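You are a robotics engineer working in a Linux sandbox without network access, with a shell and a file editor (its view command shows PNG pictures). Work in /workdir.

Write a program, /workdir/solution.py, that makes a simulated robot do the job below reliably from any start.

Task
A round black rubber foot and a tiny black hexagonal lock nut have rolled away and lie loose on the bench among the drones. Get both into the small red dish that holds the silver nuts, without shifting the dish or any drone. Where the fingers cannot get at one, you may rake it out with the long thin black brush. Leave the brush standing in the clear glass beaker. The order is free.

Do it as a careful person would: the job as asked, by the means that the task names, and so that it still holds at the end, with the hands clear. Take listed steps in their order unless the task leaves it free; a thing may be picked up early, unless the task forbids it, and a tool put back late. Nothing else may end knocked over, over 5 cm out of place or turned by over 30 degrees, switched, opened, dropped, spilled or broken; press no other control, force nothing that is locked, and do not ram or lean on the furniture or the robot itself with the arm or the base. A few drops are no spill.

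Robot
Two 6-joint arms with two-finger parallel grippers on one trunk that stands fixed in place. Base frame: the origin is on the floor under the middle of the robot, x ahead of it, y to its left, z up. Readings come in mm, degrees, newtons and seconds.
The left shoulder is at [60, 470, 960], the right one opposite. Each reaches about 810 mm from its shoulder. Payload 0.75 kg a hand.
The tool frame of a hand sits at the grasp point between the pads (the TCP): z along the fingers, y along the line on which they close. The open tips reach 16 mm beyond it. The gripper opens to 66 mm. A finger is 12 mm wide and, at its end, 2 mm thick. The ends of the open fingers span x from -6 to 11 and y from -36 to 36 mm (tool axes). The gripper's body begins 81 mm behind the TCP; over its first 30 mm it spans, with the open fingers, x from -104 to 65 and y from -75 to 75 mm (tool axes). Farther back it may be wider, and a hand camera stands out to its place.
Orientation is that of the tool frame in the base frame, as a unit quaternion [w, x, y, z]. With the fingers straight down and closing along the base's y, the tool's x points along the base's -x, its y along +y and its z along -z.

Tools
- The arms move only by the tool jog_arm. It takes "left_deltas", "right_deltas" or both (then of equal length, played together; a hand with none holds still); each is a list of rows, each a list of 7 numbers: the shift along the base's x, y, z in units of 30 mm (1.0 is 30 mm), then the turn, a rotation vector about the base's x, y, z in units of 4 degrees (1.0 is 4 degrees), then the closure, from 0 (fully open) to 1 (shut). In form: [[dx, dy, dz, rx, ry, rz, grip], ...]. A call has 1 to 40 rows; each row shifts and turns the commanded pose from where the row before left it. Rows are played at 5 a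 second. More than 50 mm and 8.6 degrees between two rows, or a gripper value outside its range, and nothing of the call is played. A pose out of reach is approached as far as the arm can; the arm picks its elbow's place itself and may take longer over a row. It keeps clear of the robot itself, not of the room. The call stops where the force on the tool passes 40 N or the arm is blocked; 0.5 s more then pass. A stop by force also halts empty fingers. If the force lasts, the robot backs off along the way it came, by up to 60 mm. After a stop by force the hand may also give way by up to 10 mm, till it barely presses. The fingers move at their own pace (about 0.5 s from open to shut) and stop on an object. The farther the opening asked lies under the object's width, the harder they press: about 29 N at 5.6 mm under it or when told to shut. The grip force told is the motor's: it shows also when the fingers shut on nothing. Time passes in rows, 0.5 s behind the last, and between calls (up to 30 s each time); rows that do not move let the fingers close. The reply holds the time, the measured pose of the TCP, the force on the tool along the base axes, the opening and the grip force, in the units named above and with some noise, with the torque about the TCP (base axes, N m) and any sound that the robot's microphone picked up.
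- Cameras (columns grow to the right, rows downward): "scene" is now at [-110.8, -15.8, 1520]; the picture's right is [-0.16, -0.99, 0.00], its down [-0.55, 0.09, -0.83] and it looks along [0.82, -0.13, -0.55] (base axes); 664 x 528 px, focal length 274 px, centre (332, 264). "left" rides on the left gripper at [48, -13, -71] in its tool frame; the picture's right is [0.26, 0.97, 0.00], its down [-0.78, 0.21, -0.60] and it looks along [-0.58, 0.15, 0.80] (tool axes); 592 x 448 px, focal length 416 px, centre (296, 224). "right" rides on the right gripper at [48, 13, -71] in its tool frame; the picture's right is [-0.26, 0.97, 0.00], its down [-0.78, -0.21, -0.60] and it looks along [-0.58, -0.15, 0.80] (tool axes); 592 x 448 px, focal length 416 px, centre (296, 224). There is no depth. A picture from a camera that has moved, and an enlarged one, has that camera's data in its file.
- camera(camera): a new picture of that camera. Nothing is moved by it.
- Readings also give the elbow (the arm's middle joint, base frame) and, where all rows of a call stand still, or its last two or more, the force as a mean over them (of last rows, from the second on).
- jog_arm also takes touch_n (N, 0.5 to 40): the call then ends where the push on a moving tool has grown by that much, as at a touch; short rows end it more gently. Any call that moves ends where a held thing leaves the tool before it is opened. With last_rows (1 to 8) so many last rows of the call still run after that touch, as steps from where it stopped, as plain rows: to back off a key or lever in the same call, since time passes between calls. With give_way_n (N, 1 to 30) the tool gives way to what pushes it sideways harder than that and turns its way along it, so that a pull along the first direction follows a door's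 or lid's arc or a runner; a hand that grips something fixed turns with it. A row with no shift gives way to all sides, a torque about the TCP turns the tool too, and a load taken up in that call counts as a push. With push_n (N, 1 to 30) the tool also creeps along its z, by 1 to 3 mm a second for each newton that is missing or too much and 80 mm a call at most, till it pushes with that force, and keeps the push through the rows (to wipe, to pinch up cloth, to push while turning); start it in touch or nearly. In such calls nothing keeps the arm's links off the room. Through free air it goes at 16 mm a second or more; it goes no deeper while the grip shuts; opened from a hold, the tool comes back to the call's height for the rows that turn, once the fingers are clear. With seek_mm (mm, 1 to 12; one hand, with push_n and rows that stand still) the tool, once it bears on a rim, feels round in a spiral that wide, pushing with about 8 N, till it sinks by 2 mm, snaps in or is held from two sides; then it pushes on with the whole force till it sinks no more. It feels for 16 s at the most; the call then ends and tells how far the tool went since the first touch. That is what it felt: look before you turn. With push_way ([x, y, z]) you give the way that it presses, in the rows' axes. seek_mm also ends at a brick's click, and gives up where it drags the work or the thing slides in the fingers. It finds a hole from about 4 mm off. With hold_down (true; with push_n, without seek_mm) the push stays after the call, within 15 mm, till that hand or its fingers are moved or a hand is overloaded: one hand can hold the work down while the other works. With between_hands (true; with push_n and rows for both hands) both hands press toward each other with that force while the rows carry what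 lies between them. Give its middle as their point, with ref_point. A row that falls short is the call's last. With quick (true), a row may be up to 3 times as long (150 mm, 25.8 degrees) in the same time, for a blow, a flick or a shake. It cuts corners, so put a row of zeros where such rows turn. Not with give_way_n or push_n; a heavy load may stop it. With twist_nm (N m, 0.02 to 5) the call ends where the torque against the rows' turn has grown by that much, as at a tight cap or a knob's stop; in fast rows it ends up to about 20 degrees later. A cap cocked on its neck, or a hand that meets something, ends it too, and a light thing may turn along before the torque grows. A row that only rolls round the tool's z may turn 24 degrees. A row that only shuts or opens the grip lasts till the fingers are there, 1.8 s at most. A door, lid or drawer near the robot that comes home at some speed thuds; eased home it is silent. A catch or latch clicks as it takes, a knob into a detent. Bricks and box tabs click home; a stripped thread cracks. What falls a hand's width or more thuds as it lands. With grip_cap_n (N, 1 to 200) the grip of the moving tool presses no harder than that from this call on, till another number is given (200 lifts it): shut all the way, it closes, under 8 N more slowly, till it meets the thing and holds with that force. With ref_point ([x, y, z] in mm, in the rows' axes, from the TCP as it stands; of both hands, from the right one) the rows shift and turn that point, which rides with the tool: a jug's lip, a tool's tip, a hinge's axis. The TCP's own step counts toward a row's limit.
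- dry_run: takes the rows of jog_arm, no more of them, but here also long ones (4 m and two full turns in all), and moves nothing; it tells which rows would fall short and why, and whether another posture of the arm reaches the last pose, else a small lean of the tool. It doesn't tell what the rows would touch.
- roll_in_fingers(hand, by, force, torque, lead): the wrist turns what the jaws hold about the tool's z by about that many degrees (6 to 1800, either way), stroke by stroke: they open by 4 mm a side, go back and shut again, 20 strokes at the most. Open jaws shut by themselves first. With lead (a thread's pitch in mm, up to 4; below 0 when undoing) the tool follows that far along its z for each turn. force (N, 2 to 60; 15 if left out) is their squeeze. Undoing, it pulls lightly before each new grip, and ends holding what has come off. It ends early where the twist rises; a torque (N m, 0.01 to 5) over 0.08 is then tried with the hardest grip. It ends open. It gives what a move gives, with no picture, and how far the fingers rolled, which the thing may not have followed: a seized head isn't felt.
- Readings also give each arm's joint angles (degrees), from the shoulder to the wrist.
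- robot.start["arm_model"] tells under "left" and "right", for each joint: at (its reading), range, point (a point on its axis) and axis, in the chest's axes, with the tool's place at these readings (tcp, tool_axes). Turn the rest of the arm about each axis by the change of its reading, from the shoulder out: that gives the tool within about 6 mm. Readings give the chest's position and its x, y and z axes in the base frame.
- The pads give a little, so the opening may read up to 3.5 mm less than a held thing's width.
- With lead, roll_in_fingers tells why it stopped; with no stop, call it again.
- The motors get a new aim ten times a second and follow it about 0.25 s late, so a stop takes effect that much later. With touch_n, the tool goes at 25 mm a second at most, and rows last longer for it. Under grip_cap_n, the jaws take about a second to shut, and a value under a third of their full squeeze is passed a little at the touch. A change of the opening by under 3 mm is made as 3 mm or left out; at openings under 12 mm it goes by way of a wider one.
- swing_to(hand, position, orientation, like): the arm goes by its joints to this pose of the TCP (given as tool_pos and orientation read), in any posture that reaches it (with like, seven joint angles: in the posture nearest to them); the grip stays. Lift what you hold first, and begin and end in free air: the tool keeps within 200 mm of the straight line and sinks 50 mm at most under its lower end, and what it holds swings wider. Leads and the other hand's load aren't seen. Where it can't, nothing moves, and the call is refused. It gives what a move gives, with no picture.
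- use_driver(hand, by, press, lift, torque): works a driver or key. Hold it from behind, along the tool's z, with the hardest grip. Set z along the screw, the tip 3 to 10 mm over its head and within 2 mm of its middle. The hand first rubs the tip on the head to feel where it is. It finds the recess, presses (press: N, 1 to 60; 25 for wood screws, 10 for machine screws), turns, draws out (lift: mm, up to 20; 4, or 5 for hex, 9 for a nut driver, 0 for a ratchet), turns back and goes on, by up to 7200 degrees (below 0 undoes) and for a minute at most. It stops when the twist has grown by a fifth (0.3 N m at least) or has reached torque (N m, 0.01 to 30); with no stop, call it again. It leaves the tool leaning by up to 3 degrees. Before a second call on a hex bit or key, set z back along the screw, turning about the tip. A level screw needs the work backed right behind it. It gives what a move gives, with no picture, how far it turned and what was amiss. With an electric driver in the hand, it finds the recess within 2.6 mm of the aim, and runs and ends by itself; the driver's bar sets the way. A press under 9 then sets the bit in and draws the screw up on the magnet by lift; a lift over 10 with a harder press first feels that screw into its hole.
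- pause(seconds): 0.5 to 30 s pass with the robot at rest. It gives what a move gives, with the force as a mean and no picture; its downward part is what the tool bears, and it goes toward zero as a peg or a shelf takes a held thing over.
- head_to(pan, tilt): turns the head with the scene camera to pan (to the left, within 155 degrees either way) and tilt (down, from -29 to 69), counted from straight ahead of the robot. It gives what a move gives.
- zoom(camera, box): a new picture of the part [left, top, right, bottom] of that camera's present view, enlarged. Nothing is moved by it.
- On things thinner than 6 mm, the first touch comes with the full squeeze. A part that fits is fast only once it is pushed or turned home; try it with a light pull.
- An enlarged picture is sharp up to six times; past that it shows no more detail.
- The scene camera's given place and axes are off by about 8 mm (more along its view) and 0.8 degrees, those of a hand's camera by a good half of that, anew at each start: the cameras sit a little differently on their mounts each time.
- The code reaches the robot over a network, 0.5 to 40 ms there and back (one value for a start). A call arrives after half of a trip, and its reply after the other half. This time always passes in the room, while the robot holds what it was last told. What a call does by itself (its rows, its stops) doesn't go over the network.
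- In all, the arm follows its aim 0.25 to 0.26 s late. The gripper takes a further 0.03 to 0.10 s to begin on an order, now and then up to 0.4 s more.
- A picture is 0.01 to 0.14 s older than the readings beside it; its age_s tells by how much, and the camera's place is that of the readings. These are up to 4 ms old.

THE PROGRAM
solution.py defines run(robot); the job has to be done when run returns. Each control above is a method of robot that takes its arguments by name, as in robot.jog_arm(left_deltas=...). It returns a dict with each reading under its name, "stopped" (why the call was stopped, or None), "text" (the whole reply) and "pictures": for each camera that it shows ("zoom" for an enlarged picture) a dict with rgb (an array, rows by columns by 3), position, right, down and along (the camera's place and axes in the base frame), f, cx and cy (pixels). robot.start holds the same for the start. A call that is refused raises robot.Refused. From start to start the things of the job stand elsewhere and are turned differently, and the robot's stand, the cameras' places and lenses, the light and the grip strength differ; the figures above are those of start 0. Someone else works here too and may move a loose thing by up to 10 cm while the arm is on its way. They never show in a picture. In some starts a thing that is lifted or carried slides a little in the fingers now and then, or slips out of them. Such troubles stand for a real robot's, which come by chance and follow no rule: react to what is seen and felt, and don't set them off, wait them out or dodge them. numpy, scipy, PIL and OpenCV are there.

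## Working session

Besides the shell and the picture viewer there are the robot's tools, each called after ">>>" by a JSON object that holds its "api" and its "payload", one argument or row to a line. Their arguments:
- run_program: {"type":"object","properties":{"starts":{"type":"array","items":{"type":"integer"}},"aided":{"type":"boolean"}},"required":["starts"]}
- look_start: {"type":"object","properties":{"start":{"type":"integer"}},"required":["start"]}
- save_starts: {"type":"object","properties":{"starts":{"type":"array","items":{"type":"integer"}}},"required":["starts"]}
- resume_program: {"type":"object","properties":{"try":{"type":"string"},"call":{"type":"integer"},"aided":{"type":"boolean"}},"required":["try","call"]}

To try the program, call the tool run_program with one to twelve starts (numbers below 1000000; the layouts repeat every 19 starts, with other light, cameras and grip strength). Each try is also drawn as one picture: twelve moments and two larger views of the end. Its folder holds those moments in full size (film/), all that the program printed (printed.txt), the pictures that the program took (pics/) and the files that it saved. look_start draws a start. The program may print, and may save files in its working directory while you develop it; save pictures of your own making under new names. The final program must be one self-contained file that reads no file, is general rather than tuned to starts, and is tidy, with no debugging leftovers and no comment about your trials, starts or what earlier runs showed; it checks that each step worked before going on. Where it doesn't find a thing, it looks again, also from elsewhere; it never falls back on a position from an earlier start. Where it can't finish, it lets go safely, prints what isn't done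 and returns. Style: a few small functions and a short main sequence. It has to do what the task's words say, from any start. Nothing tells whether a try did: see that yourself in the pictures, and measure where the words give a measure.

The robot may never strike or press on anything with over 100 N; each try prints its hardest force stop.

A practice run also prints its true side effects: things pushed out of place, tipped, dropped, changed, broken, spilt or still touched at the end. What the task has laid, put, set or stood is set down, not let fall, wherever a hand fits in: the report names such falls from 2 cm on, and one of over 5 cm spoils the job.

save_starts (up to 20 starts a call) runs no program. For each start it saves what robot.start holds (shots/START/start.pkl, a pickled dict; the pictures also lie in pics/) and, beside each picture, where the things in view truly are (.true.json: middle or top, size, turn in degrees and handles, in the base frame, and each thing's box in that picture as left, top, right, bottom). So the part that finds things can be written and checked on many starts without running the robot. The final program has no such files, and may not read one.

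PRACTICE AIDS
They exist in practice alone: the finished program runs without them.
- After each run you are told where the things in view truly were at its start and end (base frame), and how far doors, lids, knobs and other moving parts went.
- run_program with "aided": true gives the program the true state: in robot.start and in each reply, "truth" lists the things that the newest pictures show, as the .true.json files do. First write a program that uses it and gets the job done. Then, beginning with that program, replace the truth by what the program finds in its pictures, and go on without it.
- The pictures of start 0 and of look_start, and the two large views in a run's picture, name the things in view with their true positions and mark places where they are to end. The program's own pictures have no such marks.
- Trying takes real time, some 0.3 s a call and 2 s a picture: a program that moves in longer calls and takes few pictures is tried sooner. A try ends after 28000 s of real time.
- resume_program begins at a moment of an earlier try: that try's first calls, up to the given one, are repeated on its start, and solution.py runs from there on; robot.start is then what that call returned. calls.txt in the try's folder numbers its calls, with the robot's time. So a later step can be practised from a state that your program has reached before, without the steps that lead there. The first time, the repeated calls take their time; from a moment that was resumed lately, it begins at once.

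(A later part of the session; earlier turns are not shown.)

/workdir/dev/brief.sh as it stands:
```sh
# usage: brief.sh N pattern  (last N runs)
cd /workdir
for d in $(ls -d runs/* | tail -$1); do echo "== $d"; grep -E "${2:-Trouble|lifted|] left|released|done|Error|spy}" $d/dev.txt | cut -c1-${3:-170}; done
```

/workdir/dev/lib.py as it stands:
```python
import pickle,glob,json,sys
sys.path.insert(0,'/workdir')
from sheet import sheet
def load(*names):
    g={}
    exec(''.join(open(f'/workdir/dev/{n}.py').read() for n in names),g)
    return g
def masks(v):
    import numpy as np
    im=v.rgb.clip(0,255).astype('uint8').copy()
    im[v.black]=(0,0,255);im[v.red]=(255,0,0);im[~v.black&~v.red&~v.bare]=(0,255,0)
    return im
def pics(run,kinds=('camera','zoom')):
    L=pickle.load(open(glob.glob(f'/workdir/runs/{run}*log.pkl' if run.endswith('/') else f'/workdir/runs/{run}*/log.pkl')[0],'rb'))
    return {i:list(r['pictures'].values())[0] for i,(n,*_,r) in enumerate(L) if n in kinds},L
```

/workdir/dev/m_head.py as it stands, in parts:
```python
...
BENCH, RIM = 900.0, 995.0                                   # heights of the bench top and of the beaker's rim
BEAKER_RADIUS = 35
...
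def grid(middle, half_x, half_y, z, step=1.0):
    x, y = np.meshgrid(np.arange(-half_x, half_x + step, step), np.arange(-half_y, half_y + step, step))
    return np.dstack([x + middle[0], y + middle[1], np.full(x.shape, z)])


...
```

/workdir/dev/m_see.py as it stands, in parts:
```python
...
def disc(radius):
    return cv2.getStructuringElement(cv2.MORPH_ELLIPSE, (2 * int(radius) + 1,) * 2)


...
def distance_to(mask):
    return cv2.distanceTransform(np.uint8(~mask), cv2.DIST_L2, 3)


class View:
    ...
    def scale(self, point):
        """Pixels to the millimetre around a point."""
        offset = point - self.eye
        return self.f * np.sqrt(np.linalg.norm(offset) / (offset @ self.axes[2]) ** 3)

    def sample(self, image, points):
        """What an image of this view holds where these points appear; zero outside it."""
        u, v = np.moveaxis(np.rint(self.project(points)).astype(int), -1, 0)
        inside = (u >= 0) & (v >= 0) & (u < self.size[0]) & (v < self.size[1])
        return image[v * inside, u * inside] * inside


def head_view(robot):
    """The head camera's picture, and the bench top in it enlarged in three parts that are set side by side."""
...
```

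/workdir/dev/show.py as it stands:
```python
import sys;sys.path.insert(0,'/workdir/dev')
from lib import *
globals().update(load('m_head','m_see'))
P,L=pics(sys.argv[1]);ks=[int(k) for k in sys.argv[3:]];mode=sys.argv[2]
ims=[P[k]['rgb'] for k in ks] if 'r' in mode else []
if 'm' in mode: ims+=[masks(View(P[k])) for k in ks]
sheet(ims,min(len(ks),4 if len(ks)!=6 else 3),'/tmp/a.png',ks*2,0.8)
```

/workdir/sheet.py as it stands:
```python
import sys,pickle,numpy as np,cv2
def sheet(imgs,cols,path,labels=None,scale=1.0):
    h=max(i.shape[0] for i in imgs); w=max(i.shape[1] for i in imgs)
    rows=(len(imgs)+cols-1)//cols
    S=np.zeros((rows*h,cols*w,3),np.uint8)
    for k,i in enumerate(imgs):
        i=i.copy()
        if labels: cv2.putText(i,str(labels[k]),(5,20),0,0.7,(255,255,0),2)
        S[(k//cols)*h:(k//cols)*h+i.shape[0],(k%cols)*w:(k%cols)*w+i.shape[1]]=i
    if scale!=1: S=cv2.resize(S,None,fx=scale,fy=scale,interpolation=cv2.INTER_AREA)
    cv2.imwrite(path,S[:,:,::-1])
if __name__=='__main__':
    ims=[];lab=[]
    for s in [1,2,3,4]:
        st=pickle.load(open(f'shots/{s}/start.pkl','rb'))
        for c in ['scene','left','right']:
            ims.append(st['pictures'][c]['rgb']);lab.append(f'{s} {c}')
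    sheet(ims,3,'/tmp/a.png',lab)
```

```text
truly, parts that move: cargo drone motor turns from 0 (shut) to 360 (open) degrees: -0 at the start, -0 to -0 on the way, -0 at the end; long-range drone motor turns from 0 (shut) to 360 (open) degrees: 0 at the start, 0 to 0 on the way, 0 at the end; cargo drone motor turns from 0 (shut) to 360 (open) degrees: -0 at the start, -0 to -0 on the way, -0 at the end; cargo drone motor turns from 0 (shut) to 360 (open) degrees: -0 at the start, -0 to -0 on the way, -0 at the end; long-range drone motor turns from 0 (shut) to 360 (open) degrees: 0 at the start, 0 to 0 on the way, 0 at the end; cargo drone motor turns from 0 (shut) to 360 (open) degrees: -0 at the start, -0 to -0 on the way, -0 at the end; long-range drone motor turns from 0 (shut) to 360 (open) degrees: 0 at the start, 0 to 0 on the way, 0 at the end; long-range drone motor turns from 0 (shut) to 360 (open) degrees: 0 at the start, 0 to 0 on the way, 0 at the end

start 63: the program ran to its end; ended at 224 s after 176 calls; force stops 0; side effects: none; picture: runs/034_start63/film.png
truly, at the start (base frame, mm): rubber foot middle [481.0, -56.0, 911.0], turned 44.0 degrees; nut dish middle [436.0, 61.0, 911.0], turned 11.0 degrees; flux brush middle [347.0, 102.0, 906.0], turned -90.0 degrees; lab beaker middle [517.0, 209.0, 947.0], turned 94.0 degrees; cargo drone tracking ball middle [362.0, -559.0, 1109.0], turned 178.0 degrees; cargo drone tracking ball middle [361.0, -543.0, 1076.0], turned 178.0 degrees; screw-on propeller middle [323.0, -475.0, 1000.0], turned -90.0 degrees; cargo drone motor middle [329.0, -486.0, 987.0], turned to -0.0 degrees (shut 0.0, open 360.0); propeller nut middle [362.0, -468.0, 938.0], turned -90.0 degrees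; long-range drone motor middle [362.0, -468.0, 920.0], turned to 0.0 degrees (shut 0.0, open 360.0); cargo drone middle [439.0, -628.0, 1000.0], turned 178.0 degrees; screw-on propeller middle [535.0, -482.0, 1000.0], turned -90.0 degrees; cargo drone motor middle [541.0, -493.0, 987.0], turned to -0.0 degrees (shut 0.0, open 360.0); spare nut middle [411.0, 72.0, 906.0], turned 26.0 degrees; long-range drone middle [485.0, -355.0, 945.0], turned -94.0 degrees; spare nut middle [434.0, 78.0, 906.0], turned 60.0 degrees
truly, at the end (base frame, mm): rubber foot middle [427.0, 61.0, 913.0], turned 64.0 degrees; nut dish middle [436.0, 61.0, 911.0], turned 11.0 degrees; lock nut middle [458.0, 63.0, 906.0], turned 48.0 degrees; flux brush middle [516.0, 187.0, 975.0], turned 112.0 degrees; lab beaker middle [517.0, 209.0, 947.0], turned 94.0 degrees; cargo drone tracking ball middle [362.0, -559.0, 1109.0], turned 178.0 degrees; cargo drone tracking ball middle [361.0, -543.0, 1076.0], turned 178.0 degrees; screw-on propeller middle [323.0, -475.0, 1000.0], turned -90.0 degrees; cargo drone motor middle [329.0, -486.0, 987.0], turned to -0.0 degrees (shut 0.0, open 360.0); propeller nut middle [362.0, -468.0, 938.0], turned -90.0 degrees; long-range drone motor middle [362.0, -468.0, 920.0], turned to 0.0 degrees (shut 0.0, open 360.0); cargo drone middle [439.0, -628.0, 1000.0], turned 178.0 degrees; screw-on propeller middle [535.0, -482.0, 1000.0], turned -90.0 degrees; cargo drone motor middle [541.0, -493.0, 987.0], turned to -0.0 degrees (shut 0.0, open 360.0); propeller nut middle [391.0, -225.0, 938.0], turned -90.0 degrees; long-range drone middle [485.0, -355.0, 945.0], turned -94.0 degrees
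truly, parts that move: cargo drone motor turns from 0 (shut) to 360 (open) degrees: -0 at the start, -0 to -0 on the way, -0 at the end; long-range drone motor turns from 0 (shut) to 360 (open) degrees: 0 at the start, 0 to 0 on the way, 0 at the end; cargo drone motor turns from 0 (shut) to 360 (open) degrees: -0 at the start, -0 to -0 on the way, -0 at the end; long-range drone motor turns from 0 (shut) to 360 (open) degrees: 0 at the start, 0 to 0 on the way, 0 at the end; long-range drone motor turns from 0 (shut) to 360 (open) degrees: 0 at the start, 0 to 0 on the way, 0 at the end; cargo drone motor turns from 0 (shut) to 360 (open) degrees: -0 at the start, -0 to -0 on the way, -0 at the end; long-range drone motor turns from 0 (shut) to 360 (open) degrees: 0 at the start, 0 to 0 on the way, 0 at the end; long-range drone motor turns from 0 (shut) to 360 (open) degrees: 0 at the start, 0 to 0 on the way, 0 at the end

start 64: the program ran to its end; ended at 190 s after 155 calls; force stops 0; side effects: none; picture: runs/034_start64/film.png
truly, at the start (base frame, mm): rubber foot middle [377.0, -143.0, 911.0], turned 45.0 degrees; nut dish middle [516.0, -59.0, 911.0], turned 107.0 degrees; lock nut middle [410.0, -313.0, 904.0], turned -70.0 degrees; flux brush middle [397.0, 52.0, 906.0], turned -90.0 degrees; lab beaker middle [606.0, 271.0, 947.0], turned 144.0 degrees; propeller nut middle [441.0, -275.0, 938.0], turned -90.0 degrees; long-range drone motor middle [441.0, -275.0, 920.0], turned to 0.0 degrees (shut 0.0, open 360.0); spare nut middle [508.0, -85.0, 906.0], turned 122.0 degrees; spare nut middle [540.0, -81.0, 906.0], turned 126.0 degrees; screw-on propeller middle [373.0, -525.0, 1000.0], turned -90.0 degrees; cargo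 drone motor middle [379.0, -536.0, 987.0], turned to -0.0 degrees (shut 0.0, open 360.0); long-range drone middle [535.0, -405.0, 945.0], turned -94.0 degrees; propeller middle [582.0, -241.0, 904.0], turned 157.0 degrees; propeller nut middle [412.0, -518.0, 938.0], turned -90.0 degrees; cargo drone tracking ball middle [411.0, -593.0, 1076.0], turned 178.0 degrees; propeller nut middle [640.0, -286.0, 938.0], turned -90.0 degrees
truly, at the end (base frame, mm): rubber foot middle [523.0, -71.0, 913.0], turned 11.0 degrees; nut dish middle [516.0, -59.0, 911.0], turned 107.0 degrees; lock nut middle [510.0, -41.0, 906.0], turned -160.0 degrees; flux brush middle [617.0, 254.0, 975.0], turned 146.0 degrees; lab beaker middle [606.0, 271.0, 947.0], turned 144.0 degrees; cargo drone tracking ball middle [412.0, -609.0, 1109.0], turned 178.0 degrees; cargo drone tracking ball middle [411.0, -593.0, 1076.0], turned 178.0 degrees; screw-on propeller middle [373.0, -525.0, 1000.0], turned -90.0 degrees; cargo drone motor middle [379.0, -536.0, 987.0], turned to -0.0 degrees (shut 0.0, open 360.0); propeller nut middle [412.0, -518.0, 938.0], turned -90.0 degrees; long-range drone motor middle [412.0, -518.0, 920.0], turned to 0.0 degrees (shut 0.0, open 360.0); propeller nut middle [441.0, -275.0, 938.0], turned -90.0 degrees; long-range drone motor middle [441.0, -275.0, 920.0], turned to 0.0 degrees (shut 0.0, open 360.0); long-range drone middle [535.0, -405.0, 945.0], turned -94.0 degrees; screw-on propeller middle [585.0, -532.0, 1000.0], turned -90.0 degrees; cargo drone middle [489.0, -678.0, 1000.0], turned 178.0 degrees
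truly, parts that move: long-range drone motor turns from 0 (shut) to 360 (open) degrees: 0 at the start, 0 to 0 on the way, 0 at the end; cargo drone motor turns from 0 (shut) to 360 (open) degrees: -0 at the start, -0 to -0 on the way, -0 at the end; cargo drone motor turns from 0 (shut) to 360 (open) degrees: -0 at the start, -0 to -0 on the way, -0 at the end; long-range drone motor turns from 0 (shut) to 360 (open) degrees: 0 at the start, 0 to 0 on the way, 0 at the end; long-range drone motor turns from 0 (shut) to 360 (open) degrees: 0 at the start, 0 to 0 on the way, 0 at the end; cargo drone motor turns from 0 (shut) to 360 (open) degrees: -0 at the start, -0 to -0 on the way, -0 at the end; long-range drone motor turns from 0 (shut) to 360 (open) degrees: 0 at the start, 0 to 0 on the way, 0 at the end; scout drone motor turns from 0 (shut) to 360 (open) degrees: -0 at the start, -0 to -0 on the way, -0 at the end

start 65: the program ran to its end; ended at 178 s after 144 calls; force stops 0; side effects: none; picture: runs/034_start65/film.png
truly, at the start (base frame, mm): rubber foot middle [462.0, -156.0, 911.0], turned -162.0 degrees; nut dish middle [506.0, -3.0, 911.0], turned 67.0 degrees; lock nut middle [410.0, -263.0, 904.0], turned -70.0 degrees; flux brush middle [397.0, 102.0, 906.0], turned -90.0 degrees; lab beaker middle [480.0, 129.0, 947.0], turned 83.0 degrees; propeller nut middle [441.0, -225.0, 938.0], turned -90.0 degrees; long-range drone motor middle [441.0, -225.0, 920.0], turned to 0.0 degrees (shut 0.0, open 360.0); spare nut middle [510.0, -36.0, 906.0], turned 86.0 degrees; screw-on propeller middle [373.0, -475.0, 1000.0], turned -90.0 degrees; cargo drone motor middle [379.0, -486.0, 987.0], turned to -0.0 degrees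 (shut 0.0, open 360.0); long-range drone middle [534.0, -355.0, 945.0], turned -94.0 degrees; propeller middle [581.0, -191.0, 904.0], turned 157.0 degrees; long-range drone motor middle [411.0, -468.0, 920.0], turned to 0.0 degrees (shut 0.0, open 360.0); calibration key middle [655.0, 613.0, 945.0], slid to -0.0 (shut 0.0, open 2.0)
truly, at the end (base frame, mm): rubber foot middle [504.0, -16.0, 913.0], turned -147.0 degrees; nut dish middle [506.0, -3.0, 911.0], turned 67.0 degrees; lock nut middle [512.0, 13.0, 906.0], turned -142.0 degrees; flux brush middle [482.0, 107.0, 971.0], turned 100.0 degrees; lab beaker middle [480.0, 129.0, 947.0], turned 83.0 degrees; cargo drone tracking ball middle [411.0, -559.0, 1109.0], turned 178.0 degrees; cargo drone tracking ball middle [411.0, -543.0, 1076.0], turned 178.0 degrees; screw-on propeller middle [373.0, -475.0, 1000.0], turned -90.0 degrees; cargo drone motor middle [379.0, -486.0, 987.0], turned to -0.0 degrees (shut 0.0, open 360.0); propeller nut middle [411.0, -468.0, 938.0], turned -90.0 degrees; long-range drone motor middle [411.0, -468.0, 920.0], turned to 0.0 degrees (shut 0.0, open 360.0); cargo drone middle [489.0, -628.0, 1000.0], turned 178.0 degrees; propeller nut middle [441.0, -225.0, 938.0], turned -90.0 degrees; screw-on propeller middle [585.0, -482.0, 1000.0], turned -90.0 degrees; long-range drone motor middle [441.0, -225.0, 920.0], turned to 0.0 degrees (shut 0.0, open 360.0); cargo drone motor middle [591.0, -493.0, 987.0], turned to -0.0 degrees (shut 0.0, open 360.0)
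truly, parts that move: long-range drone motor turns from 0 (shut) to 360 (open) degrees: 0 at the start, 0 to 0 on the way, 0 at the end; cargo drone motor turns from 0 (shut) to 360 (open) degrees: -0 at the start, -0 to -0 on the way, -0 at the end; long-range drone motor turns from 0 (shut) to 360 (open) degrees: 0 at the start, 0 to 0 on the way, 0 at the end; calibration key slides from 0 (shut) to 2 (open) mm: -0 at the start, -0 to -0 on the way, -0 at the end; cargo drone motor turns from 0 (shut) to 360 (open) degrees: -0 at the start, -0 to -0 on the way, -0 at the end; cargo drone motor turns from 0 (shut) to 360 (open) degrees: -0 at the start, -0 to -0 on the way, -0 at the end; long-range drone motor turns from 0 (shut) to 360 (open) degrees: 0 at the start, 0 to 0 on the way, 0 at the end; box clasp turns from 0 (shut) to 120 (open) degrees: 0 at the start, 0 to 0 on the way, 0 at the end

start 66: the program ran to its end; ended at 194 s after 152 calls; force stops 0; side effects: none; picture: runs/034_start66/film.png
truly, at the start (base frame, mm): rubber foot middle [402.0, -163.0, 911.0], turned -112.0 degrees; nut dish middle [505.0, 6.0, 911.0], turned -29.0 degrees; lock nut middle [410.0, -263.0, 904.0], turned -70.0 degrees; flux brush middle [397.0, 102.0, 906.0], turned -90.0 degrees; lab beaker middle [578.0, 279.0, 947.0], turned -65.0 degrees; propeller nut middle [441.0, -225.0, 938.0], turned -90.0 degrees; long-range drone motor middle [441.0, -225.0, 920.0], turned to 0.0 degrees (shut 0.0, open 360.0); spare nut middle [494.0, -9.0, 906.0], turned -6.0 degrees; spare nut middle [517.0, -15.0, 906.0], turned -23.0 degrees; spare nut middle [533.0, 6.0, 906.0], turned 6.0 degrees; screw-on propeller middle [373.0, -475.0, 1000.0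], turned -90.0 degrees; cargo drone motor middle [379.0, -486.0, 987.0], turned to -0.0 degrees (shut 0.0, open 360.0); long-range drone middle [535.0, -355.0, 945.0], turned -94.0 degrees; propeller middle [582.0, -191.0, 904.0], turned 157.0 degrees; propeller nut middle [412.0, -468.0, 938.0], turned -90.0 degrees
truly, at the end (base frame, mm): rubber foot middle [493.0, 10.0, 913.0], turned -86.0 degrees; nut dish middle [505.0, 6.0, 911.0], turned -29.0 degrees; lock nut middle [530.0, -6.0, 906.0], turned 20.0 degrees; flux brush middle [593.0, 259.0, 971.0], turned 125.0 degrees; lab beaker middle [581.0, 281.0, 947.0], turned -70.0 degrees; cargo drone tracking ball middle [412.0, -559.0, 1109.0], turned 178.0 degrees; cargo drone tracking ball middle [411.0, -543.0, 1076.0], turned 178.0 degrees; screw-on propeller middle [373.0, -475.0, 1000.0], turned -90.0 degrees; cargo drone motor middle [379.0, -486.0, 987.0], turned to -0.0 degrees (shut 0.0, open 360.0); propeller nut middle [412.0, -468.0, 938.0], turned -90.0 degrees; long-range drone motor middle [412.0, -468.0, 920.0], turned to 0.0 degrees (shut 0.0, open 360.0); cargo drone middle [489.0, -628.0, 1000.0], turned 178.0 degrees; propeller nut middle [441.0, -225.0, 938.0], turned -90.0 degrees; screw-on propeller middle [585.0, -482.0, 1000.0], turned -90.0 degrees; cargo drone motor middle [591.0, -493.0, 987.0], turned to -0.0 degrees (shut 0.0, open 360.0); long-range drone motor middle [441.0, -225.0, 920.0], turned to 0.0 degrees (shut 0.0, open 360.0)
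truly, parts that move: long-range drone motor turns from 0 (shut) to 360 (open) degrees: 0 at the start, 0 to 0 on the way, 0 at the end; cargo drone motor turns from 0 (shut) to 360 (open) degrees: -0 at the start, -0 to -0 on the way, -0 at the end; cargo drone motor turns from 0 (shut) to 360 (open) degrees: -0 at the start, -0 to -0 on the way, -0 at the end; long-range drone motor turns from 0 (shut) to 360 (open) degrees: 0 at the start, 0 to 0 on the way, 0 at the end; cargo drone motor turns from 0 (shut) to 360 (open) degrees: -0 at the start, -0 to -0 on the way, -0 at the end; long-range drone motor turns from 0 (shut) to 360 (open) degrees: 0 at the start, 0 to 0 on the way, 0 at the end; long-range drone motor turns from 0 (shut) to 360 (open) degrees: 0 at the start, 0 to 0 on the way, 0 at the end; box clasp turns from 0 (shut) to 120 (open) degrees: 0 at the start, 0 to 0 on the way, 0 at the end

start 67: the program ran to its end; ended at 186 s after 151 calls; force stops 0; side effects: none; picture: runs/034_start67/film.png
truly, at the start (base frame, mm): rubber foot middle [411.0, -87.0, 911.0], turned -20.0 degrees; nut dish middle [519.0, -6.0, 911.0], turned 76.0 degrees; flux brush middle [397.0, 102.0, 906.0], turned -90.0 degrees; lab beaker middle [549.0, 254.0, 947.0], turned 16.0 degrees; cargo drone tracking ball middle [412.0, -559.0, 1109.0], turned 178.0 degrees; cargo drone tracking ball middle [411.0, -543.0, 1076.0], turned 178.0 degrees; screw-on propeller middle [373.0, -475.0, 1000.0], turned -90.0 degrees; cargo drone motor middle [379.0, -486.0, 987.0], turned to -0.0 degrees (shut 0.0, open 360.0); propeller nut middle [412.0, -468.0, 938.0], turned -90.0 degrees; long-range drone motor middle [412.0, -468.0, 920.0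], turned to 0.0 degrees (shut 0.0, open 360.0); cargo drone middle [489.0, -628.0, 1000.0], turned 178.0 degrees; screw-on propeller middle [585.0, -482.0, 1000.0], turned -90.0 degrees; cargo drone motor middle [591.0, -493.0, 987.0], turned to -0.0 degrees (shut 0.0, open 360.0); screw-on propeller middle [360.0, -770.0, 1000.0], turned -90.0 degrees; cargo drone motor middle [370.0, -763.0, 987.0], turned to -0.0 degrees (shut 0.0, open 360.0); long-range drone middle [535.0, -355.0, 945.0], turned -94.0 degrees
truly, at the end (base frame, mm): rubber foot middle [519.0, -17.0, 913.0], turned -28.0 degrees; nut dish middle [519.0, -6.0, 911.0], turned 76.0 degrees; lock nut middle [525.0, 6.0, 906.0], turned -15.0 degrees; flux brush middle [570.0, 240.0, 971.0], turned 150.0 degrees; lab beaker middle [549.0, 253.0, 947.0], turned 16.0 degrees; cargo drone tracking ball middle [412.0, -559.0, 1109.0], turned 178.0 degrees; cargo drone tracking ball middle [411.0, -543.0, 1076.0], turned 178.0 degrees; screw-on propeller middle [373.0, -475.0, 1000.0], turned -90.0 degrees; cargo drone motor middle [379.0, -486.0, 987.0], turned to -0.0 degrees (shut 0.0, open 360.0); propeller nut middle [412.0, -468.0, 938.0], turned -90.0 degrees; long-range drone motor middle [412.0, -468.0, 920.0], turned to 0.0 degrees (shut 0.0, open 360.0); cargo drone middle [489.0, -628.0, 1000.0], turned 178.0 degrees; propeller nut middle [441.0, -225.0, 938.0], turned -90.0 degrees; screw-on propeller middle [585.0, -482.0, 1000.0], turned -90.0 degrees; cargo drone motor middle [591.0, -493.0, 987.0], turned to -0.0 degrees (shut 0.0, open 360.0); long-range drone motor middle [441.0, -225.0, 920.0], turned to 0.0 degrees (shut 0.0, open 360.0)
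truly, parts that move: cargo drone motor turns from 0 (shut) to 360 (open) degrees: -0 at the start, -0 to -0 on the way, -0 at the end; long-range drone motor turns from 0 (shut) to 360 (open) degrees: 0 at the start, 0 to 0 on the way, 0 at the end; cargo drone motor turns from 0 (shut) to 360 (open) degrees: -0 at the start, -0 to -0 on the way, -0 at the end; cargo drone motor turns from 0 (shut) to 360 (open) degrees: -0 at the start, -0 to -0 on the way, -0 at the end; long-range drone motor turns from 0 (shut) to 360 (open) degrees: 0 at the start, 0 to 0 on the way, 0 at the end; long-range drone motor turns from 0 (shut) to 360 (open) degrees: 0 at the start, 0 to 0 on the way, 0 at the end; cargo drone motor turns from 0 (shut) to 360 (open) degrees: -0 at the start, -0 to -0 on the way, -0 at the end; long-range drone motor turns from 0 (shut) to 360 (open) degrees: 0 at the start, 0 to 0 on the way, 0 at the end
```

```bash
cd /workdir; sh dev/brief.sh 12 "Trouble|done|Error|spy" 120 | grep -v "All done"; for s in 58 60; do echo == $s; grep -E "spot|letting|] left|dish \[" runs/034_start$s/dev.txt | cut -c1-170; done; echo == 62; grep -E "Trouble|plan|locate|lifted|left |bench scene" runs/034_start62/dev.txt | cut -c1-180
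```

```text
== runs/034_start40
== runs/034_start51
== runs/034_start58
== runs/034_start59
Trouble: the lock nut is no longer before the fingers
Trouble: stopped in row 13 (left hand): the held thing left the tool; the commanded pose is now the measured one
== runs/034_start60
== runs/034_start61
== runs/034_start62
Trouble: no hand reaches both the brush and the beaker
Trouble: the brush is not where it was seen
Trouble: no hand reaches both the brush and the beaker
Trouble: the brush or its goal is nowhere in sight
Trouble: no hand reaches both the brush and the beaker
Not done: brush
== runs/034_start63
Trouble: stopped in row 3 (left hand): the held thing left the tool; the commanded pose is now the measured one
== runs/034_start64
Trouble: the lock nut is no longer before the fingers
== runs/034_start65
== runs/034_start66
Trouble: the brush is no longer before the fingers
== runs/034_start67
== 58
[33 38] spot [-22.  -2.   0.] -3.7 right tilt 25 swing -35 elbow 52
[35 43] dish [-3.9 -7.7 -5.5] twist [ 0.6  1.6 -6.7] seen 173 ('true', [494.0, -38.0, 911.0], 0, ([ -5.5,  -7.7, -15.1]))
[37 44] dish [ 4.4 -8.6  1. ] twist [ 1.7  0.2 -8.8] seen 199 ('true', [494.0, -38.0, 911.0], 0, ([ -1.5, -10.8, -12.8]))
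[41 49] letting go lock nut 10.4 ('err', ([3.2, 5.6]), 'z', 907.0, 'tilt', 25, 'dish', [494.0, -38.0])
[43 52] left lock nut ('err', ([3.3, 2.5]), 'z', 902.0, 'tilt', 0, 'dish', [494.0, -38.0])
[74 89] spot [12.  1.  0.] -4.5 right tilt 25 swing -30 elbow 54
[76 92] dish [-4.1 -5.6 -9. ] twist [ 1.7  0.3 -7.7] seen 200 ('true', [494.0, -38.0, 911.0], 0, ([ -7.8,  -9.8, -15.7]))
[78 93] dish [ 3.7 -8.8 -3.6] twist [ 0.4  2.8 -8.9] seen 168 ('true', [494.0, -38.0, 911.0], 0, ([ -3.8, -12.2, -18.9]))
[83 100] letting go rubber foot 20.4 ('err', ([ 6.1, -3.4]), 'z', 901.0, 'tilt', 4, 'dish', [496.0, -37.0])
[85 102] left rubber foot ('err', ([ 5.8, -4.4]), 'z', 902.0, 'tilt', 0, 'dish', [496.0, -37.0])
[128 161] letting go brush 5.9 ('brush-beaker', ([  3., -27.,  37.]), [904.0, 1066.0], 'tilt', 88, 'beaker', [625.0, 219.0, 948.0], 2)
== 60
[33 39] spot [-14.  -3.   0.] -0.9 right tilt 35 swing 5 elbow 60
[35 45] dish [ 2.3 -4.8  9.2] twist [ 1.9  1.8 -3.1] seen 227 ('true', [449.0, 69.0, 911.0], 0, ([-0.8, -1.4,  0.1]))
[37 46] dish [ 2.  -0.4  0.6] twist [ 1.1  1.7 -4.1] seen 216 ('true', [449.0, 69.0, 911.0], 0, ([-0.9, -2.4, -0.8]))
[44 54] letting go lock nut 9.8 ('err', ([-0.2,  7. ]), 'z', 909.0, 'tilt', 35, 'dish', [449.0, 69.0])
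[46 57] left lock nut ('err', ([-0.1, -1.5]), 'z', 902.0, 'tilt', 0, 'dish', [449.0, 69.0])
[78 95] spot [10.  0.  0.] -2.9 left tilt 4 swing -5 elbow 53
[80 98] dish [ 1.9  8.  -0.1] twist [ 1.4  0.8 -0.6] seen 242 ('true', [449.0, 69.0, 911.0], 0, ([  2. ,   7.7, -10. ]))
[82 99] dish [-2.6 -0.3 -2.2] twist [ 1.4  0.3 -0.9] seen 245 ('true', [449.0, 69.0, 911.0], 0, ([  0.9,   5.8, -11. ]))
[88 106] letting go rubber foot 21.4 ('err', ([ 3.5, -3.3]), 'z', 906.0, 'tilt', 1, 'dish', [449.0, 69.0])
[90 108] left rubber foot ('err', ([ 4.2, -1.2]), 'z', 902.0, 'tilt', 0, 'dish', [451.0, 71.0])
[136 168] letting go brush 6.0 ('brush-beaker', ([  6., -12.,  39.]), [904.0, 1069.0], 'tilt', 91, 'beaker', [436.0, 395.0, 947.0], 0)
== 62
[10 8] bench scene beaker [630. 292. 995.] dish (([511.5,  31.4]), 293) sights [[[423.0, -218.0]], [[397.0, -50.0]], [[402.0, 210.0]]] placed []
[10 8] plan lock nut 16.5 right tilt 0 swing -80 elbow 90
[13 14] locate lock nut [-5.4  0.1  0. ] ('true', [410.0, -213.0, 904.0], 0, ([ 8. , -4.9, -4. ]))
[37 46] lifted lock nut 9.9 base [ 2.6  0.  16. ] shift [-12.4   5.3  -1.3]
[47 62] left lock nut ('err', ([-4.5, -3.7]), 'z', 902.0, 'tilt', 0, 'dish', [494.0, 27.0])
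[55 69] bench scene beaker [630. 292. 995.] dish (([511.5,  31.4]), 297) sights [[], [[397.0, -50.0]], [[402.0, 210.0]]] placed ['l']
[55 69] plan rubber foot 9.5 left tilt 25 swing 0 elbow 61
[58 75] locate rubber foot [-11.1   3.3   0. ] ('true', [383.0, -51.0, 911.0], 0, ([  2.5,   4.7, -11. ]))
[80 103] lifted rubber foot 20.3 base [10.1 -0.  27.2] shift [-12.9   2.2   2.7]
[80 103] spot [10.  0.  0.] -7.8 left tilt 25 swing -15 elbow 54
[91 117] left rubber foot ('err', ([1.1, 2. ]), 'z', 902.0, 'tilt', 0, 'dish', [494.0, 27.0])
[99 123] bench scene beaker [630. 292. 995.] dish (([511.4,  31.5]), 285) sights [[], [], [[402.0, 210.0]]] placed ['r', 'l']
[99 123] plan brush 1.0 left tilt 30 swing -54 elbow 109 inward -37
[102 130] locate brush [-12.2 -11.8   0. ] ('true', [397.0, 152.0, 906.0], 90, ([-7.2, 46.3, -6. ]))
[118 152] lifted brush 5.9 base [22.7  0.   7.2] shift [-11.2 -12.    2.4]
[140 182] bench scene beaker None dish (([511.5,  31.5]), 290) sights [[], [], []] placed ['r', 'l']
[143 186] bench left beaker None dish (([511.5,  31.5]), 290) sights [[], [], []] placed ['r', 'l']
[146 190] bench left beaker None dish (([511.5,  31.5]), 290) sights [[], [], []] placed ['r', 'l']
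[148 193] bench left beaker [600. 292. 995.] dish (([511.5,  31.5]), 290) sights [[], [], []] placed ['r', 'l']
[150 196] bench left beaker [600. 292. 995.] dish (([511.5,  31.5]), 290) sights [[], [], []] placed ['r', 'l']
[153 199] bench left beaker [600. 292. 995.] dish (([511.5,  31.5]), 290) sights [[], [], []] placed ['r', 'l']
[155 202] bench left beaker [600. 292. 995.] dish (([511.5,  31.5]), 290) sights [[], [], []] placed ['r', 'l']
[157 205] bench left beaker [600. 292. 995.] dish (([511.5,  31.5]), 290) sights [[], [], [[687.0, 195.0]]] placed ['r', 'l']
Trouble: no hand reaches both the brush and the beaker
[164 209] bench scene beaker None dish (([511.4,  31.4]), 297) sights [[], [], []] placed ['r', 'l']
[167 213] bench left beaker None dish (([511.4,  31.4]), 297) sights [[], [], []] placed ['r', 'l']
[170 216] bench left beaker None dish (([511.4,  31.4]), 297) sights [[], [], []] placed ['r', 'l']
[172 220] bench left beaker [600. 292. 995.] dish (([511.4,  31.4]), 297) sights [[], [], []] placed ['r', 'l']
[174 223] bench left beaker [600. 292. 995.] dish (([511.4,  31.4]), 297) sights [[], [], []] placed ['r', 'l']
[177 226] bench left beaker [600. 292. 995.] dish (([511.4,  31.4]), 297) sights [[], [], []] placed ['r', 'l']
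[179 229] bench left beaker [600. 292. 995.] dish (([511.4,  31.4]), 297) sights [[], [], []] placed ['r', 'l']
[181 232] bench left beaker [600. 292. 995.] dish (([511.4,  31.4]), 297) sights [[], [], []] placed ['r', 'l']
[191 247] plan brush 25.3 left tilt 36 swing -33 elbow 101 inward -28
[194 253] locate brush None None
Trouble: the brush is not where it was seen
[202 259] bench scene beaker None dish (([511.4,  31.4]), 293) sights [[], [], []] placed ['r', 'l']
[205 263] bench left beaker None dish (([511.4,  31.4]), 293) sights [[], [], []] placed ['r', 'l']
[208 266] bench left beaker None dish (([511.4,  31.4]), 293) sights [[], [], []] placed ['r', 'l']
[210 270] bench left beaker [596. 293. 995.] dish (([511.4,  31.4]), 293) sights [[], [], []] placed ['r', 'l']
[212 272] bench left beaker [596. 293. 995.] dish (([511.4,  31.4]), 293) sights [[], [], []] placed ['r', 'l']
[215 275] bench left beaker [596. 293. 995.] dish (([511.4,  31.4]), 293) sights [[], [], []] placed ['r', 'l']
[217 278] bench left beaker [596. 293. 995.] dish (([511.4,  31.4]), 293) sights [[], [], []] placed ['r', 'l']
[219 281] bench left beaker [596. 293. 995.] dish (([511.4,  31.4]), 293) sights [[], [], []] placed ['r', 'l']
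Trouble: no hand reaches both the brush and the beaker
[241 306] bench scene beaker None dish (([511.4,  31.4]), 283) sights [[], [], []] placed ['r', 'l']
[244 310] bench left beaker None dish (([511.4,  31.4]), 283) sights [[], [], []] placed ['r', 'l']
[247 313] bench left beaker None dish (([511.4,  31.4]), 283) sights [[], [], []] placed ['r', 'l']
[249 317] bench left beaker [596. 292. 995.] dish (([511.4,  31.4]), 283) sights [[], [], []] placed ['r', 'l']
[251 319] bench left beaker [596. 292. 995.] dish (([511.4,  31.4]), 283) sights [[], [], []] placed ['r', 'l']
[254 322] bench left beaker [596. 292. 995.] dish (([511.4,  31.4]), 283) sights [[], [], []] placed ['r', 'l']
[256 326] bench left beaker [596. 292. 995.] dish (([511.4,  31.4]), 283) sights [[], [], []] placed ['r', 'l']
[258 328] bench left beaker [596. 292. 995.] dish (([511.4,  31.4]), 283) sights [[], [], []] placed ['r', 'l']
Trouble: the brush or its goal is nowhere in sight
[284 358] bench scene beaker None dish (([511.4,  31.5]), 288) sights [[], [], []] placed ['r', 'l']
[287 362] bench left beaker None dish (([511.4,  31.5]), 288) sights [[], [], []] placed ['r', 'l']
[290 365] bench left beaker None dish (([511.4,  31.5]), 288) sights [[], [], []] placed ['r', 'l']
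[292 369] bench left beaker [600. 291. 995.] dish (([511.4,  31.5]), 288) sights [[], [], []] placed ['r', 'l']
[294 372] bench left beaker [600. 291. 995.] dish (([511.4,  31.5]), 288) sights [[], [], []] placed ['r', 'l']
[297 375] bench left beaker [600. 291. 995.] dish (([511.4,  31.5]), 288) sights [[], [], []] placed ['r', 'l']
[299 378] bench left beaker [600. 291. 995.] dish (([511.4,  31.5]), 288) sights [[], [], []] placed ['r', 'l']
[301 381] bench left beaker [600. 291. 995.] dish (([511.4,  31.5]), 288) sights [[], [], [[688.0, 195.0]]] placed ['r', 'l']
Trouble: no hand reaches both the brush and the beaker
[308 385] bench scene beaker None dish (([511.5,  31.4]), 283) sights [[], [], []] placed ['r', 'l']
```

```bash
cd /workdir; python3 dev/show.py 034_start62/ rm 96 137 138 157; cp /tmp/a.png /tmp/b.png; for s in 59 63; do echo == $s; grep -E "Trouble|plan|lifted|left |bench scene|released|letting|end" runs/034_start$s/dev.txt | cut -c1-190 | tail -14; done
```

```text
== 59
[101 118] letting go rubber foot 21.2 ('err', ([0., 1.]), 'z', 904.0, 'tilt', 2, 'dish', [480.0, -120.0])
[103 121] left rubber foot ('err', ([1., 1.]), 'z', 902.0, 'tilt', 0, 'dish', [480.0, -120.0])
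[111 127] bench scene beaker [437. 263. 995.] dish (([ 489.9, -122.2]), 303) sights [[], [], [[342.0, 100.0]]] placed ['l', 'r']
[111 127] plan brush 1.5 left tilt 25 swing -37 elbow 103 inward -39
[131 155] lifted brush 5.9 base [24.3 -0.  10.7] shift [-2.5 -5.8  3.2]
Trouble: stopped in row 13 (left hand): the held thing left the tool; the commanded pose is now the measured one
[132 158] letting go brush 0.0 ('brush-beaker', ([  12., -116.,  -41.]), [898.0, 914.0], 'tilt', 90, 'beaker', [434.0, 260.0, 947.0], 0)
[141 164] bench scene beaker [438. 266. 995.] dish (([ 489.9, -122.3]), 301) sights [[], [], [[405.0, 151.0]]] placed ['l', 'r']
[141 164] plan brush 2.0 left tilt 35 swing 48 elbow 104 inward -48
[162 193] lifted brush 5.9 base [22.4  0.   6.3] shift [-4.2 -1.3  1. ]
[165 200] end [ 439.8  271.1 1024.2] expected [ 437.8  267.2 1019.6] ('brush-beaker', ([  8.,  10., 157.]), [1021.0, 1186.0], 'tilt', 93, 'beaker', [434.0, 260.0, 947.0], 0)
[177 214] letting go brush 5.9 ('brush-beaker', ([ 19., -10.,  39.]), [904.0, 1068.0], 'tilt', 92, 'beaker', [434.0, 260.0, 947.0], 0)
[179 218] released ('brush-beaker', ([ 21., -15.,  26.]), [895.0, 1050.0], 'tilt', 61, 'beaker', [434.0, 260.0, 947.0], 0)
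[187 224] bench scene beaker [438. 266. 995.] dish (([ 489.8, -122.3]), 306) sights [[], [], [[601.0, 290.0]]] placed ['l', 'r']
== 63
Trouble: stopped in row 3 (left hand): the held thing left the tool; the commanded pose is now the measured one
[79 101] letting go rubber foot 0.0 ('err', ([-35.4, 122.6]), 'z', 900.0, 'tilt', 0, 'dish', [436.0, 61.0])
[88 109] bench scene beaker [511. 221. 995.] dish (([428.7,  71.2]), 323) sights [[], [[475.0, -48.0]], [[333.0, 161.0]]] placed ['l']
[88 109] plan rubber foot 12.2 right tilt 35 swing -10 elbow 82
[113 144] lifted rubber foot 20.9 base [ 7.4 -0.  23.4] shift [ 4.5 -8.8  2.7]
[122 154] letting go rubber foot 20.2 ('err', ([1. , 0.7]), 'z', 901.0, 'tilt', 3, 'dish', [436.0, 61.0])
[124 156] left rubber foot ('err', ([1.2, 1.7]), 'z', 902.0, 'tilt', 0, 'dish', [436.0, 61.0])
[132 164] bench scene beaker [512. 221. 995.] dish (([428.8,  71.3]), 324) sights [[], [], [[333.0, 161.0]]] placed ['r', 'l']
[132 164] plan brush 1.0 left tilt 30 swing -43 elbow 117 inward -49
[150 190] lifted brush 5.9 base [23.3 -0.   8.5] shift [  6.9 -16.1   5.9]
[153 198] end [ 517.1  219.1 1025.5] expected [ 511.7  221.6 1019.4] ('brush-beaker', ([ -7., -13., 161.]), [1026.0, 1191.0], 'tilt', 87, 'beaker', [517.0, 209.0, 947.0], 0)
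[166 214] letting go brush 5.9 ('brush-beaker', ([ -1., -23.,  38.]), [903.0, 1067.0], 'tilt', 87, 'beaker', [517.0, 209.0, 947.0], 0)
[168 217] released ('brush-beaker', ([ -1., -22.,  28.]), [896.0, 1053.0], 'tilt', 68, 'beaker', [517.0, 209.0, 947.0], 0)
[176 224] bench scene beaker [512. 221. 995.] dish (([428.8,  71.4]), 326) sights [[], [], []] placed ['r', 'l']
```

View /tmp/b.png

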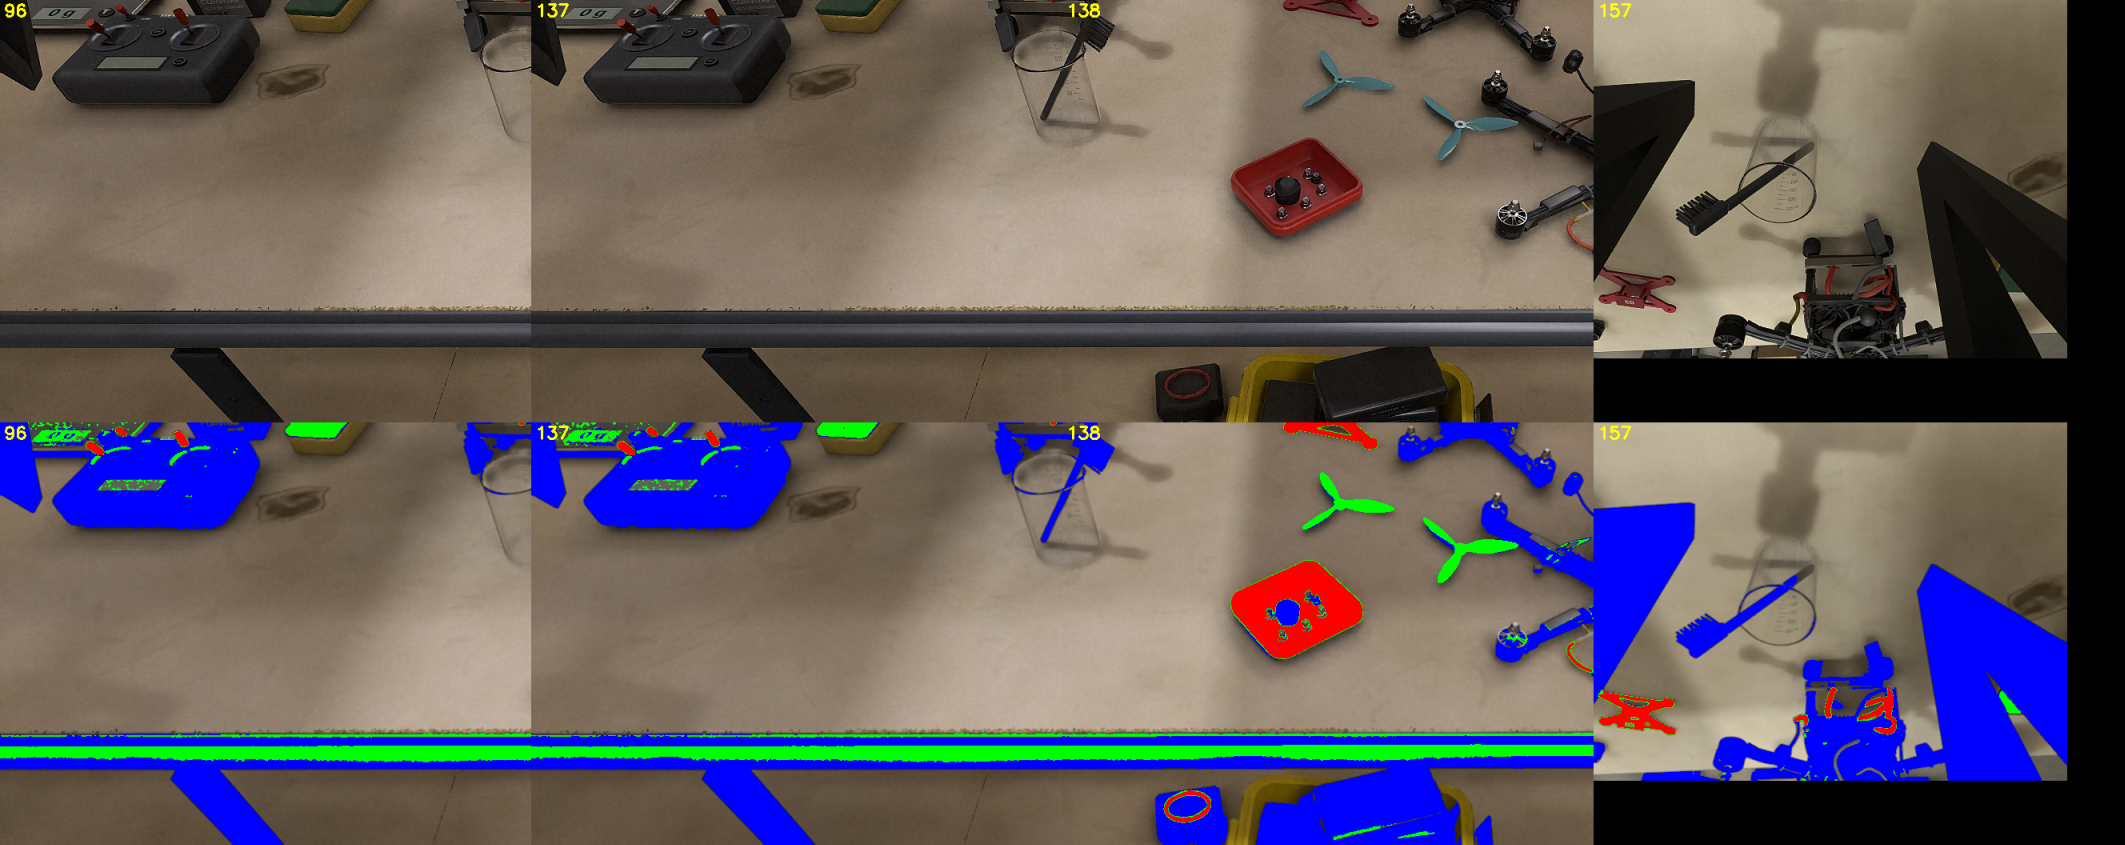

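```bash
cd /workdir; cat > dev/t35.py <<'E'
# cache head views + truth
import sys;sys.path.insert(0,'/workdir/dev')
from lib import *
import numpy as np,os
from multiprocessing import Pool
globals().update(load('m_head','m_see'))
np.set_printoptions(suppress=True,precision=2,linewidth=200)
class R:
    def __init__(s,L,i): s.it=iter(L[i:i+4])
    def camera(s,**k): return next(s.it)[2]
    zoom=camera
off = abs(np.linalg.norm(grid([0, 0], 44, 44, 0), axis=2) - BEAKER_RADIUS)
on, beside = off < 1, (off > 4) & (off < 8)
F=lambda im,k: cv2.filter2D(im.astype(np.float32),-1,k/k.sum(),borderType=cv2.BORDER_CONSTANT)
def variants(view,places):
    L=np.clip(view.ridge / 0.1, 0, 1)
    lines = view.sample(L, places)
    yield F(lines,on)-1.5*F(lines,beside)
    s=view.scale(np.array([520,250,995.]))
    solid=cv2.morphologyEx(np.uint8(~view.bare),cv2.MORPH_OPEN,disc(2.5*s))>0
    for d in 1.5,3:
        free=view.sample(distance_to(solid)>d*s,places)
        l=lines*free
        yield F(l,on)-1.5*F(l,beside)
        yield F(l,on)/np.maximum(F(free,on),0.6)-1.5*F(l,beside)/np.maximum(F(free,beside),0.6)
def one(d):
    out=[];L=pickle.load(open(d+'/log.pkl','rb'));T={};n0=0
    for i,(n,kw,r) in enumerate(L):
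        for t in r.get('truth') or []: T[t['name']]=t
        if n!='camera' or kw['camera']!='scene' or [x[0] for x in L[i+1:i+4]]!=['zoom']*3: continue
        for x in L[i+1:i+4]:
            for t in x[2].get('truth') or []: T[t['name']]=t
        st=T['flux brush']['centre'][2]>950
        if n0 and not st: continue
        n0+=1
        v=head_view(R(L,i))[1];places=grid([500,150],230,400,RIM)
        near=np.linalg.norm((places-T['lab beaker']['centre'])[...,:2],axis=2)<50
        out.append((d[14:],i,st,np.array([(s[near].max(),s[~near].max()) for s in variants(v,places)]).T))
        if st: break
    return out
if __name__=='__main__':
    ds=[d for d in sorted(glob.glob(sys.argv[1])) if os.path.exists(d+'/log.pkl')]
    with Pool(2) as p: A=sum(p.map(one,ds),[])
    for f in False,True:
        S=np.array([a[3] for a in A if a[2]==f]);print('standing',f,len(S));print(np.percentile(S[:,0],[0,2,10,50],axis=0));print('false',np.percentile(S[:,1],[50,90,100],axis=0))
    for a in A:
        if a[3][0,0]<0.3: print(*a[:3],a[3][0],a[3][1])
E
time OMP_NUM_THREADS=1 python3 dev/t35.py '/workdir/runs/0[23][0-9]*'; cat dev/calls.py; python3 dev/calls.py 034_start58/ right 78 86 'rubber foot' 'nut dish';  python3 dev/calls.py 034_start60/ left 82 91 'rubber foot' 'nut dish'
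```

```text
standing False 99
[[0.28 0.32 0.3  0.33 0.32]
 [0.47 0.49 0.53 0.49 0.53]
 [0.53 0.57 0.58 0.55 0.6 ]
 [0.74 0.75 0.75 0.75 0.76]]
false [[0.2  0.2  0.31 0.2  0.33]
 [0.22 0.23 0.35 0.23 0.37]
 [0.25 0.24 0.38 0.24 0.39]]
standing True 77
[[0.17 0.2  0.25 0.19 0.3 ]
 [0.31 0.37 0.46 0.36 0.48]
 [0.45 0.48 0.58 0.45 0.59]
 [0.61 0.62 0.71 0.59 0.72]]
false [[0.2  0.2  0.31 0.2  0.32]
 [0.22 0.22 0.34 0.22 0.36]
 [0.26 0.24 0.39 0.24 0.39]]
034_start62 6 False [0.28 0.32 0.3  0.33 0.32] [0.16 0.21 0.33 0.21 0.33]
034_start62 136 True [0.17 0.2  0.25 0.19 0.3 ] [0.16 0.21 0.34 0.21 0.34]
import sys;sys.path.insert(0,'/workdir/dev')
from lib import *
import numpy as np
np.set_printoptions(suppress=True,precision=1,linewidth=200)
P,L=pics(sys.argv[1]);side=sys.argv[2]
for i in range(int(sys.argv[3]),int(sys.argv[4])+1):
    n,kw,r=L[i]
    if r and 'clock' in r:
        d=np.array(kw.get(side+'_deltas',[[0]*7]))
        T={t['name']:(t['centre'],t['tilt']) for t in r.get('truth') or [] if t['name'] in sys.argv[5:]}
        print(i,n,len(d),d[:,:3].sum(0)*30,round(r['clock'],1),r[side+'_tool_pos'],'F',r[side+'_wrist_force'],'o',r[side+'_opening'],r[side+'_finger_force'],T,(r['stopped'] or '')[:90])
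79 jog_arm 7 [58.3 14.2 -0.9] 95.2 [482.2, -30.1, 959.3] F [-15.2, -17.7, -3.2] o 20.4 32.6 {'rubber foot': ([490.0, -20.0, 946.0], 4), 'nut dish': ([494.0, -38.0, 911.0], 0)} 
80 jog_arm 4 [  0.3  -1.3 -28.2] 96.5 [482.5, -30.9, 935.3] F [1.8, 2.1, 6.1] o 20.4 32.2 {'rubber foot': ([490.0, -21.0, 922.0], 4), 'nut dish': ([494.0, -38.0, 911.0], 0)} 
81 jog_arm 3 [ 0.5  0.1 -6.5] 97.6 [483.6, -29.8, 931.9] F [-1.5, -0.6, 6.7] o 20.4 32.4 {'rubber foot': ([491.0, -20.0, 918.0], 4), 'nut dish': ([494.0, -38.0, 911.0], 0)} 
82 jog_arm 2 [ 0.  0. -6.] 98.5 [484.6, -29.8, 927.9] F [4.1, 5.5, 9.9] o 20.4 32.3 {'rubber foot': ([492.0, -20.0, 915.0], 10), 'nut dish': ([496.0, -37.0, 911.0], 0)} 
83 jog_arm 2 [ 0.   0.  -3.4] 99.5 [486.0, -29.3, 927.3] F [6.8, 8.7, 11.9] o 20.4 31.8 {'rubber foot': ([493.0, -19.0, 914.0], 4), 'nut dish': ([496.0, -37.0, 911.0], 0)} 
84 jog_arm 2 [0. 0. 0.] 100.5 [484.1, -30.4, 921.7] F [5.2, 5.8, 8.6] o 28.1 0.2 {'rubber foot': ([494.0, -19.0, 913.0], 0), 'nut dish': ([496.0, -37.0, 911.0], 0)} 
85 jog_arm 7 [ 0.1  0.7 67.5] 102.5 [486.1, -30.7, 959.3] F [-1.4, -1.4, -7.3] o 28.1 0.0 {'rubber foot': ([494.0, -19.0, 913.0], 0), 'nut dish': ([496.0, -37.0, 911.0], 0)} 
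86 jog_arm 6 [-33.1 -22.8 102.5] 104.2 [456.7, -50.3, 1063.3] F [0.8, 0.2, -6.8] o 28.1 0.1 {'rubber foot': ([494.0, -19.0, 913.0], 0), 'nut dish': ([496.0, -37.0, 911.0], 0)} 
83 jog_arm 4 [ 17.8 -30.1  -4.5] 100.3 [442.0, 81.8, 963.2] F [-17.7, 18.9, -5.5] o 21.4 25.3 {'rubber foot': ([440.0, 81.0, 954.0], 1), 'nut dish': ([449.0, 69.0, 911.0], 0)} 
84 jog_arm 4 [ -0.2   0.7 -28.8] 101.7 [443.3, 79.9, 937.2] F [2.4, -2.0, 6.1] o 21.4 25.5 {'rubber foot': ([442.0, 79.0, 928.0], 1), 'nut dish': ([449.0, 69.0, 911.0], 0)} 
85 jog_arm 2 [2.8 1.5 5. ] 102.5 [443.0, 81.3, 936.9] F [-16.6, 15.8, -4.4] o 21.4 25.5 {'rubber foot': ([442.0, 81.0, 928.0], 1), 'nut dish': ([449.0, 69.0, 911.0], 0)} 
86 jog_arm 3 [ -0.9   1.2 -10.9] 103.7 [442.8, 81.8, 929.3] F [3.3, -5.0, 5.6] o 21.4 25.1 {'rubber foot': ([441.0, 82.0, 920.0], 1), 'nut dish': ([449.0, 69.0, 911.0], 0)} 
87 jog_arm 2 [ 0.   0.  -2.9] 104.5 [443.2, 81.9, 928.3] F [0.5, -0.8, 6.0] o 21.4 25.8 {'rubber foot': ([442.0, 81.0, 919.0], 1), 'nut dish': ([449.0, 69.0, 911.0], 0)} 
88 jog_arm 2 [ 0.   0.  -1.9] 105.5 [443.3, 81.6, 926.6] F [2.6, -3.7, 5.8] o 21.4 24.8 {'rubber foot': ([442.0, 81.0, 917.0], 1), 'nut dish': ([449.0, 69.0, 911.0], 0)} 
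89 jog_arm 2 [0. 0. 0.] 106.5 [442.9, 81.7, 926.1] F [-13.0, 12.6, 0.4] o 29.3 0.0 {'rubber foot': ([442.0, 82.0, 913.0], 0), 'nut dish': ([451.0, 71.0, 911.0], 0)} 
90 jog_arm 7 [-0.4 -0.  63. ] 108.5 [443.0, 82.5, 961.5] F [-1.4, -1.0, -8.1] o 29.3 0.0 {'rubber foot': ([442.0, 82.0, 913.0], 0), 'nut dish': ([451.0, 71.0, 911.0], 0)} 
91 jog_arm 6 [-28.2  29.4  98.9] 110.2 [420.3, 107.0, 1064.2] F [-0.5, -0.9, -8.7] o 29.3 0.1 {'rubber foot': ([442.0, 82.0, 913.0], 0), 'nut dish': ([451.0, 71.0, 911.0], 0)} 
real	0m47.642s
user	1m20.245s
sys	0m6.908s
```

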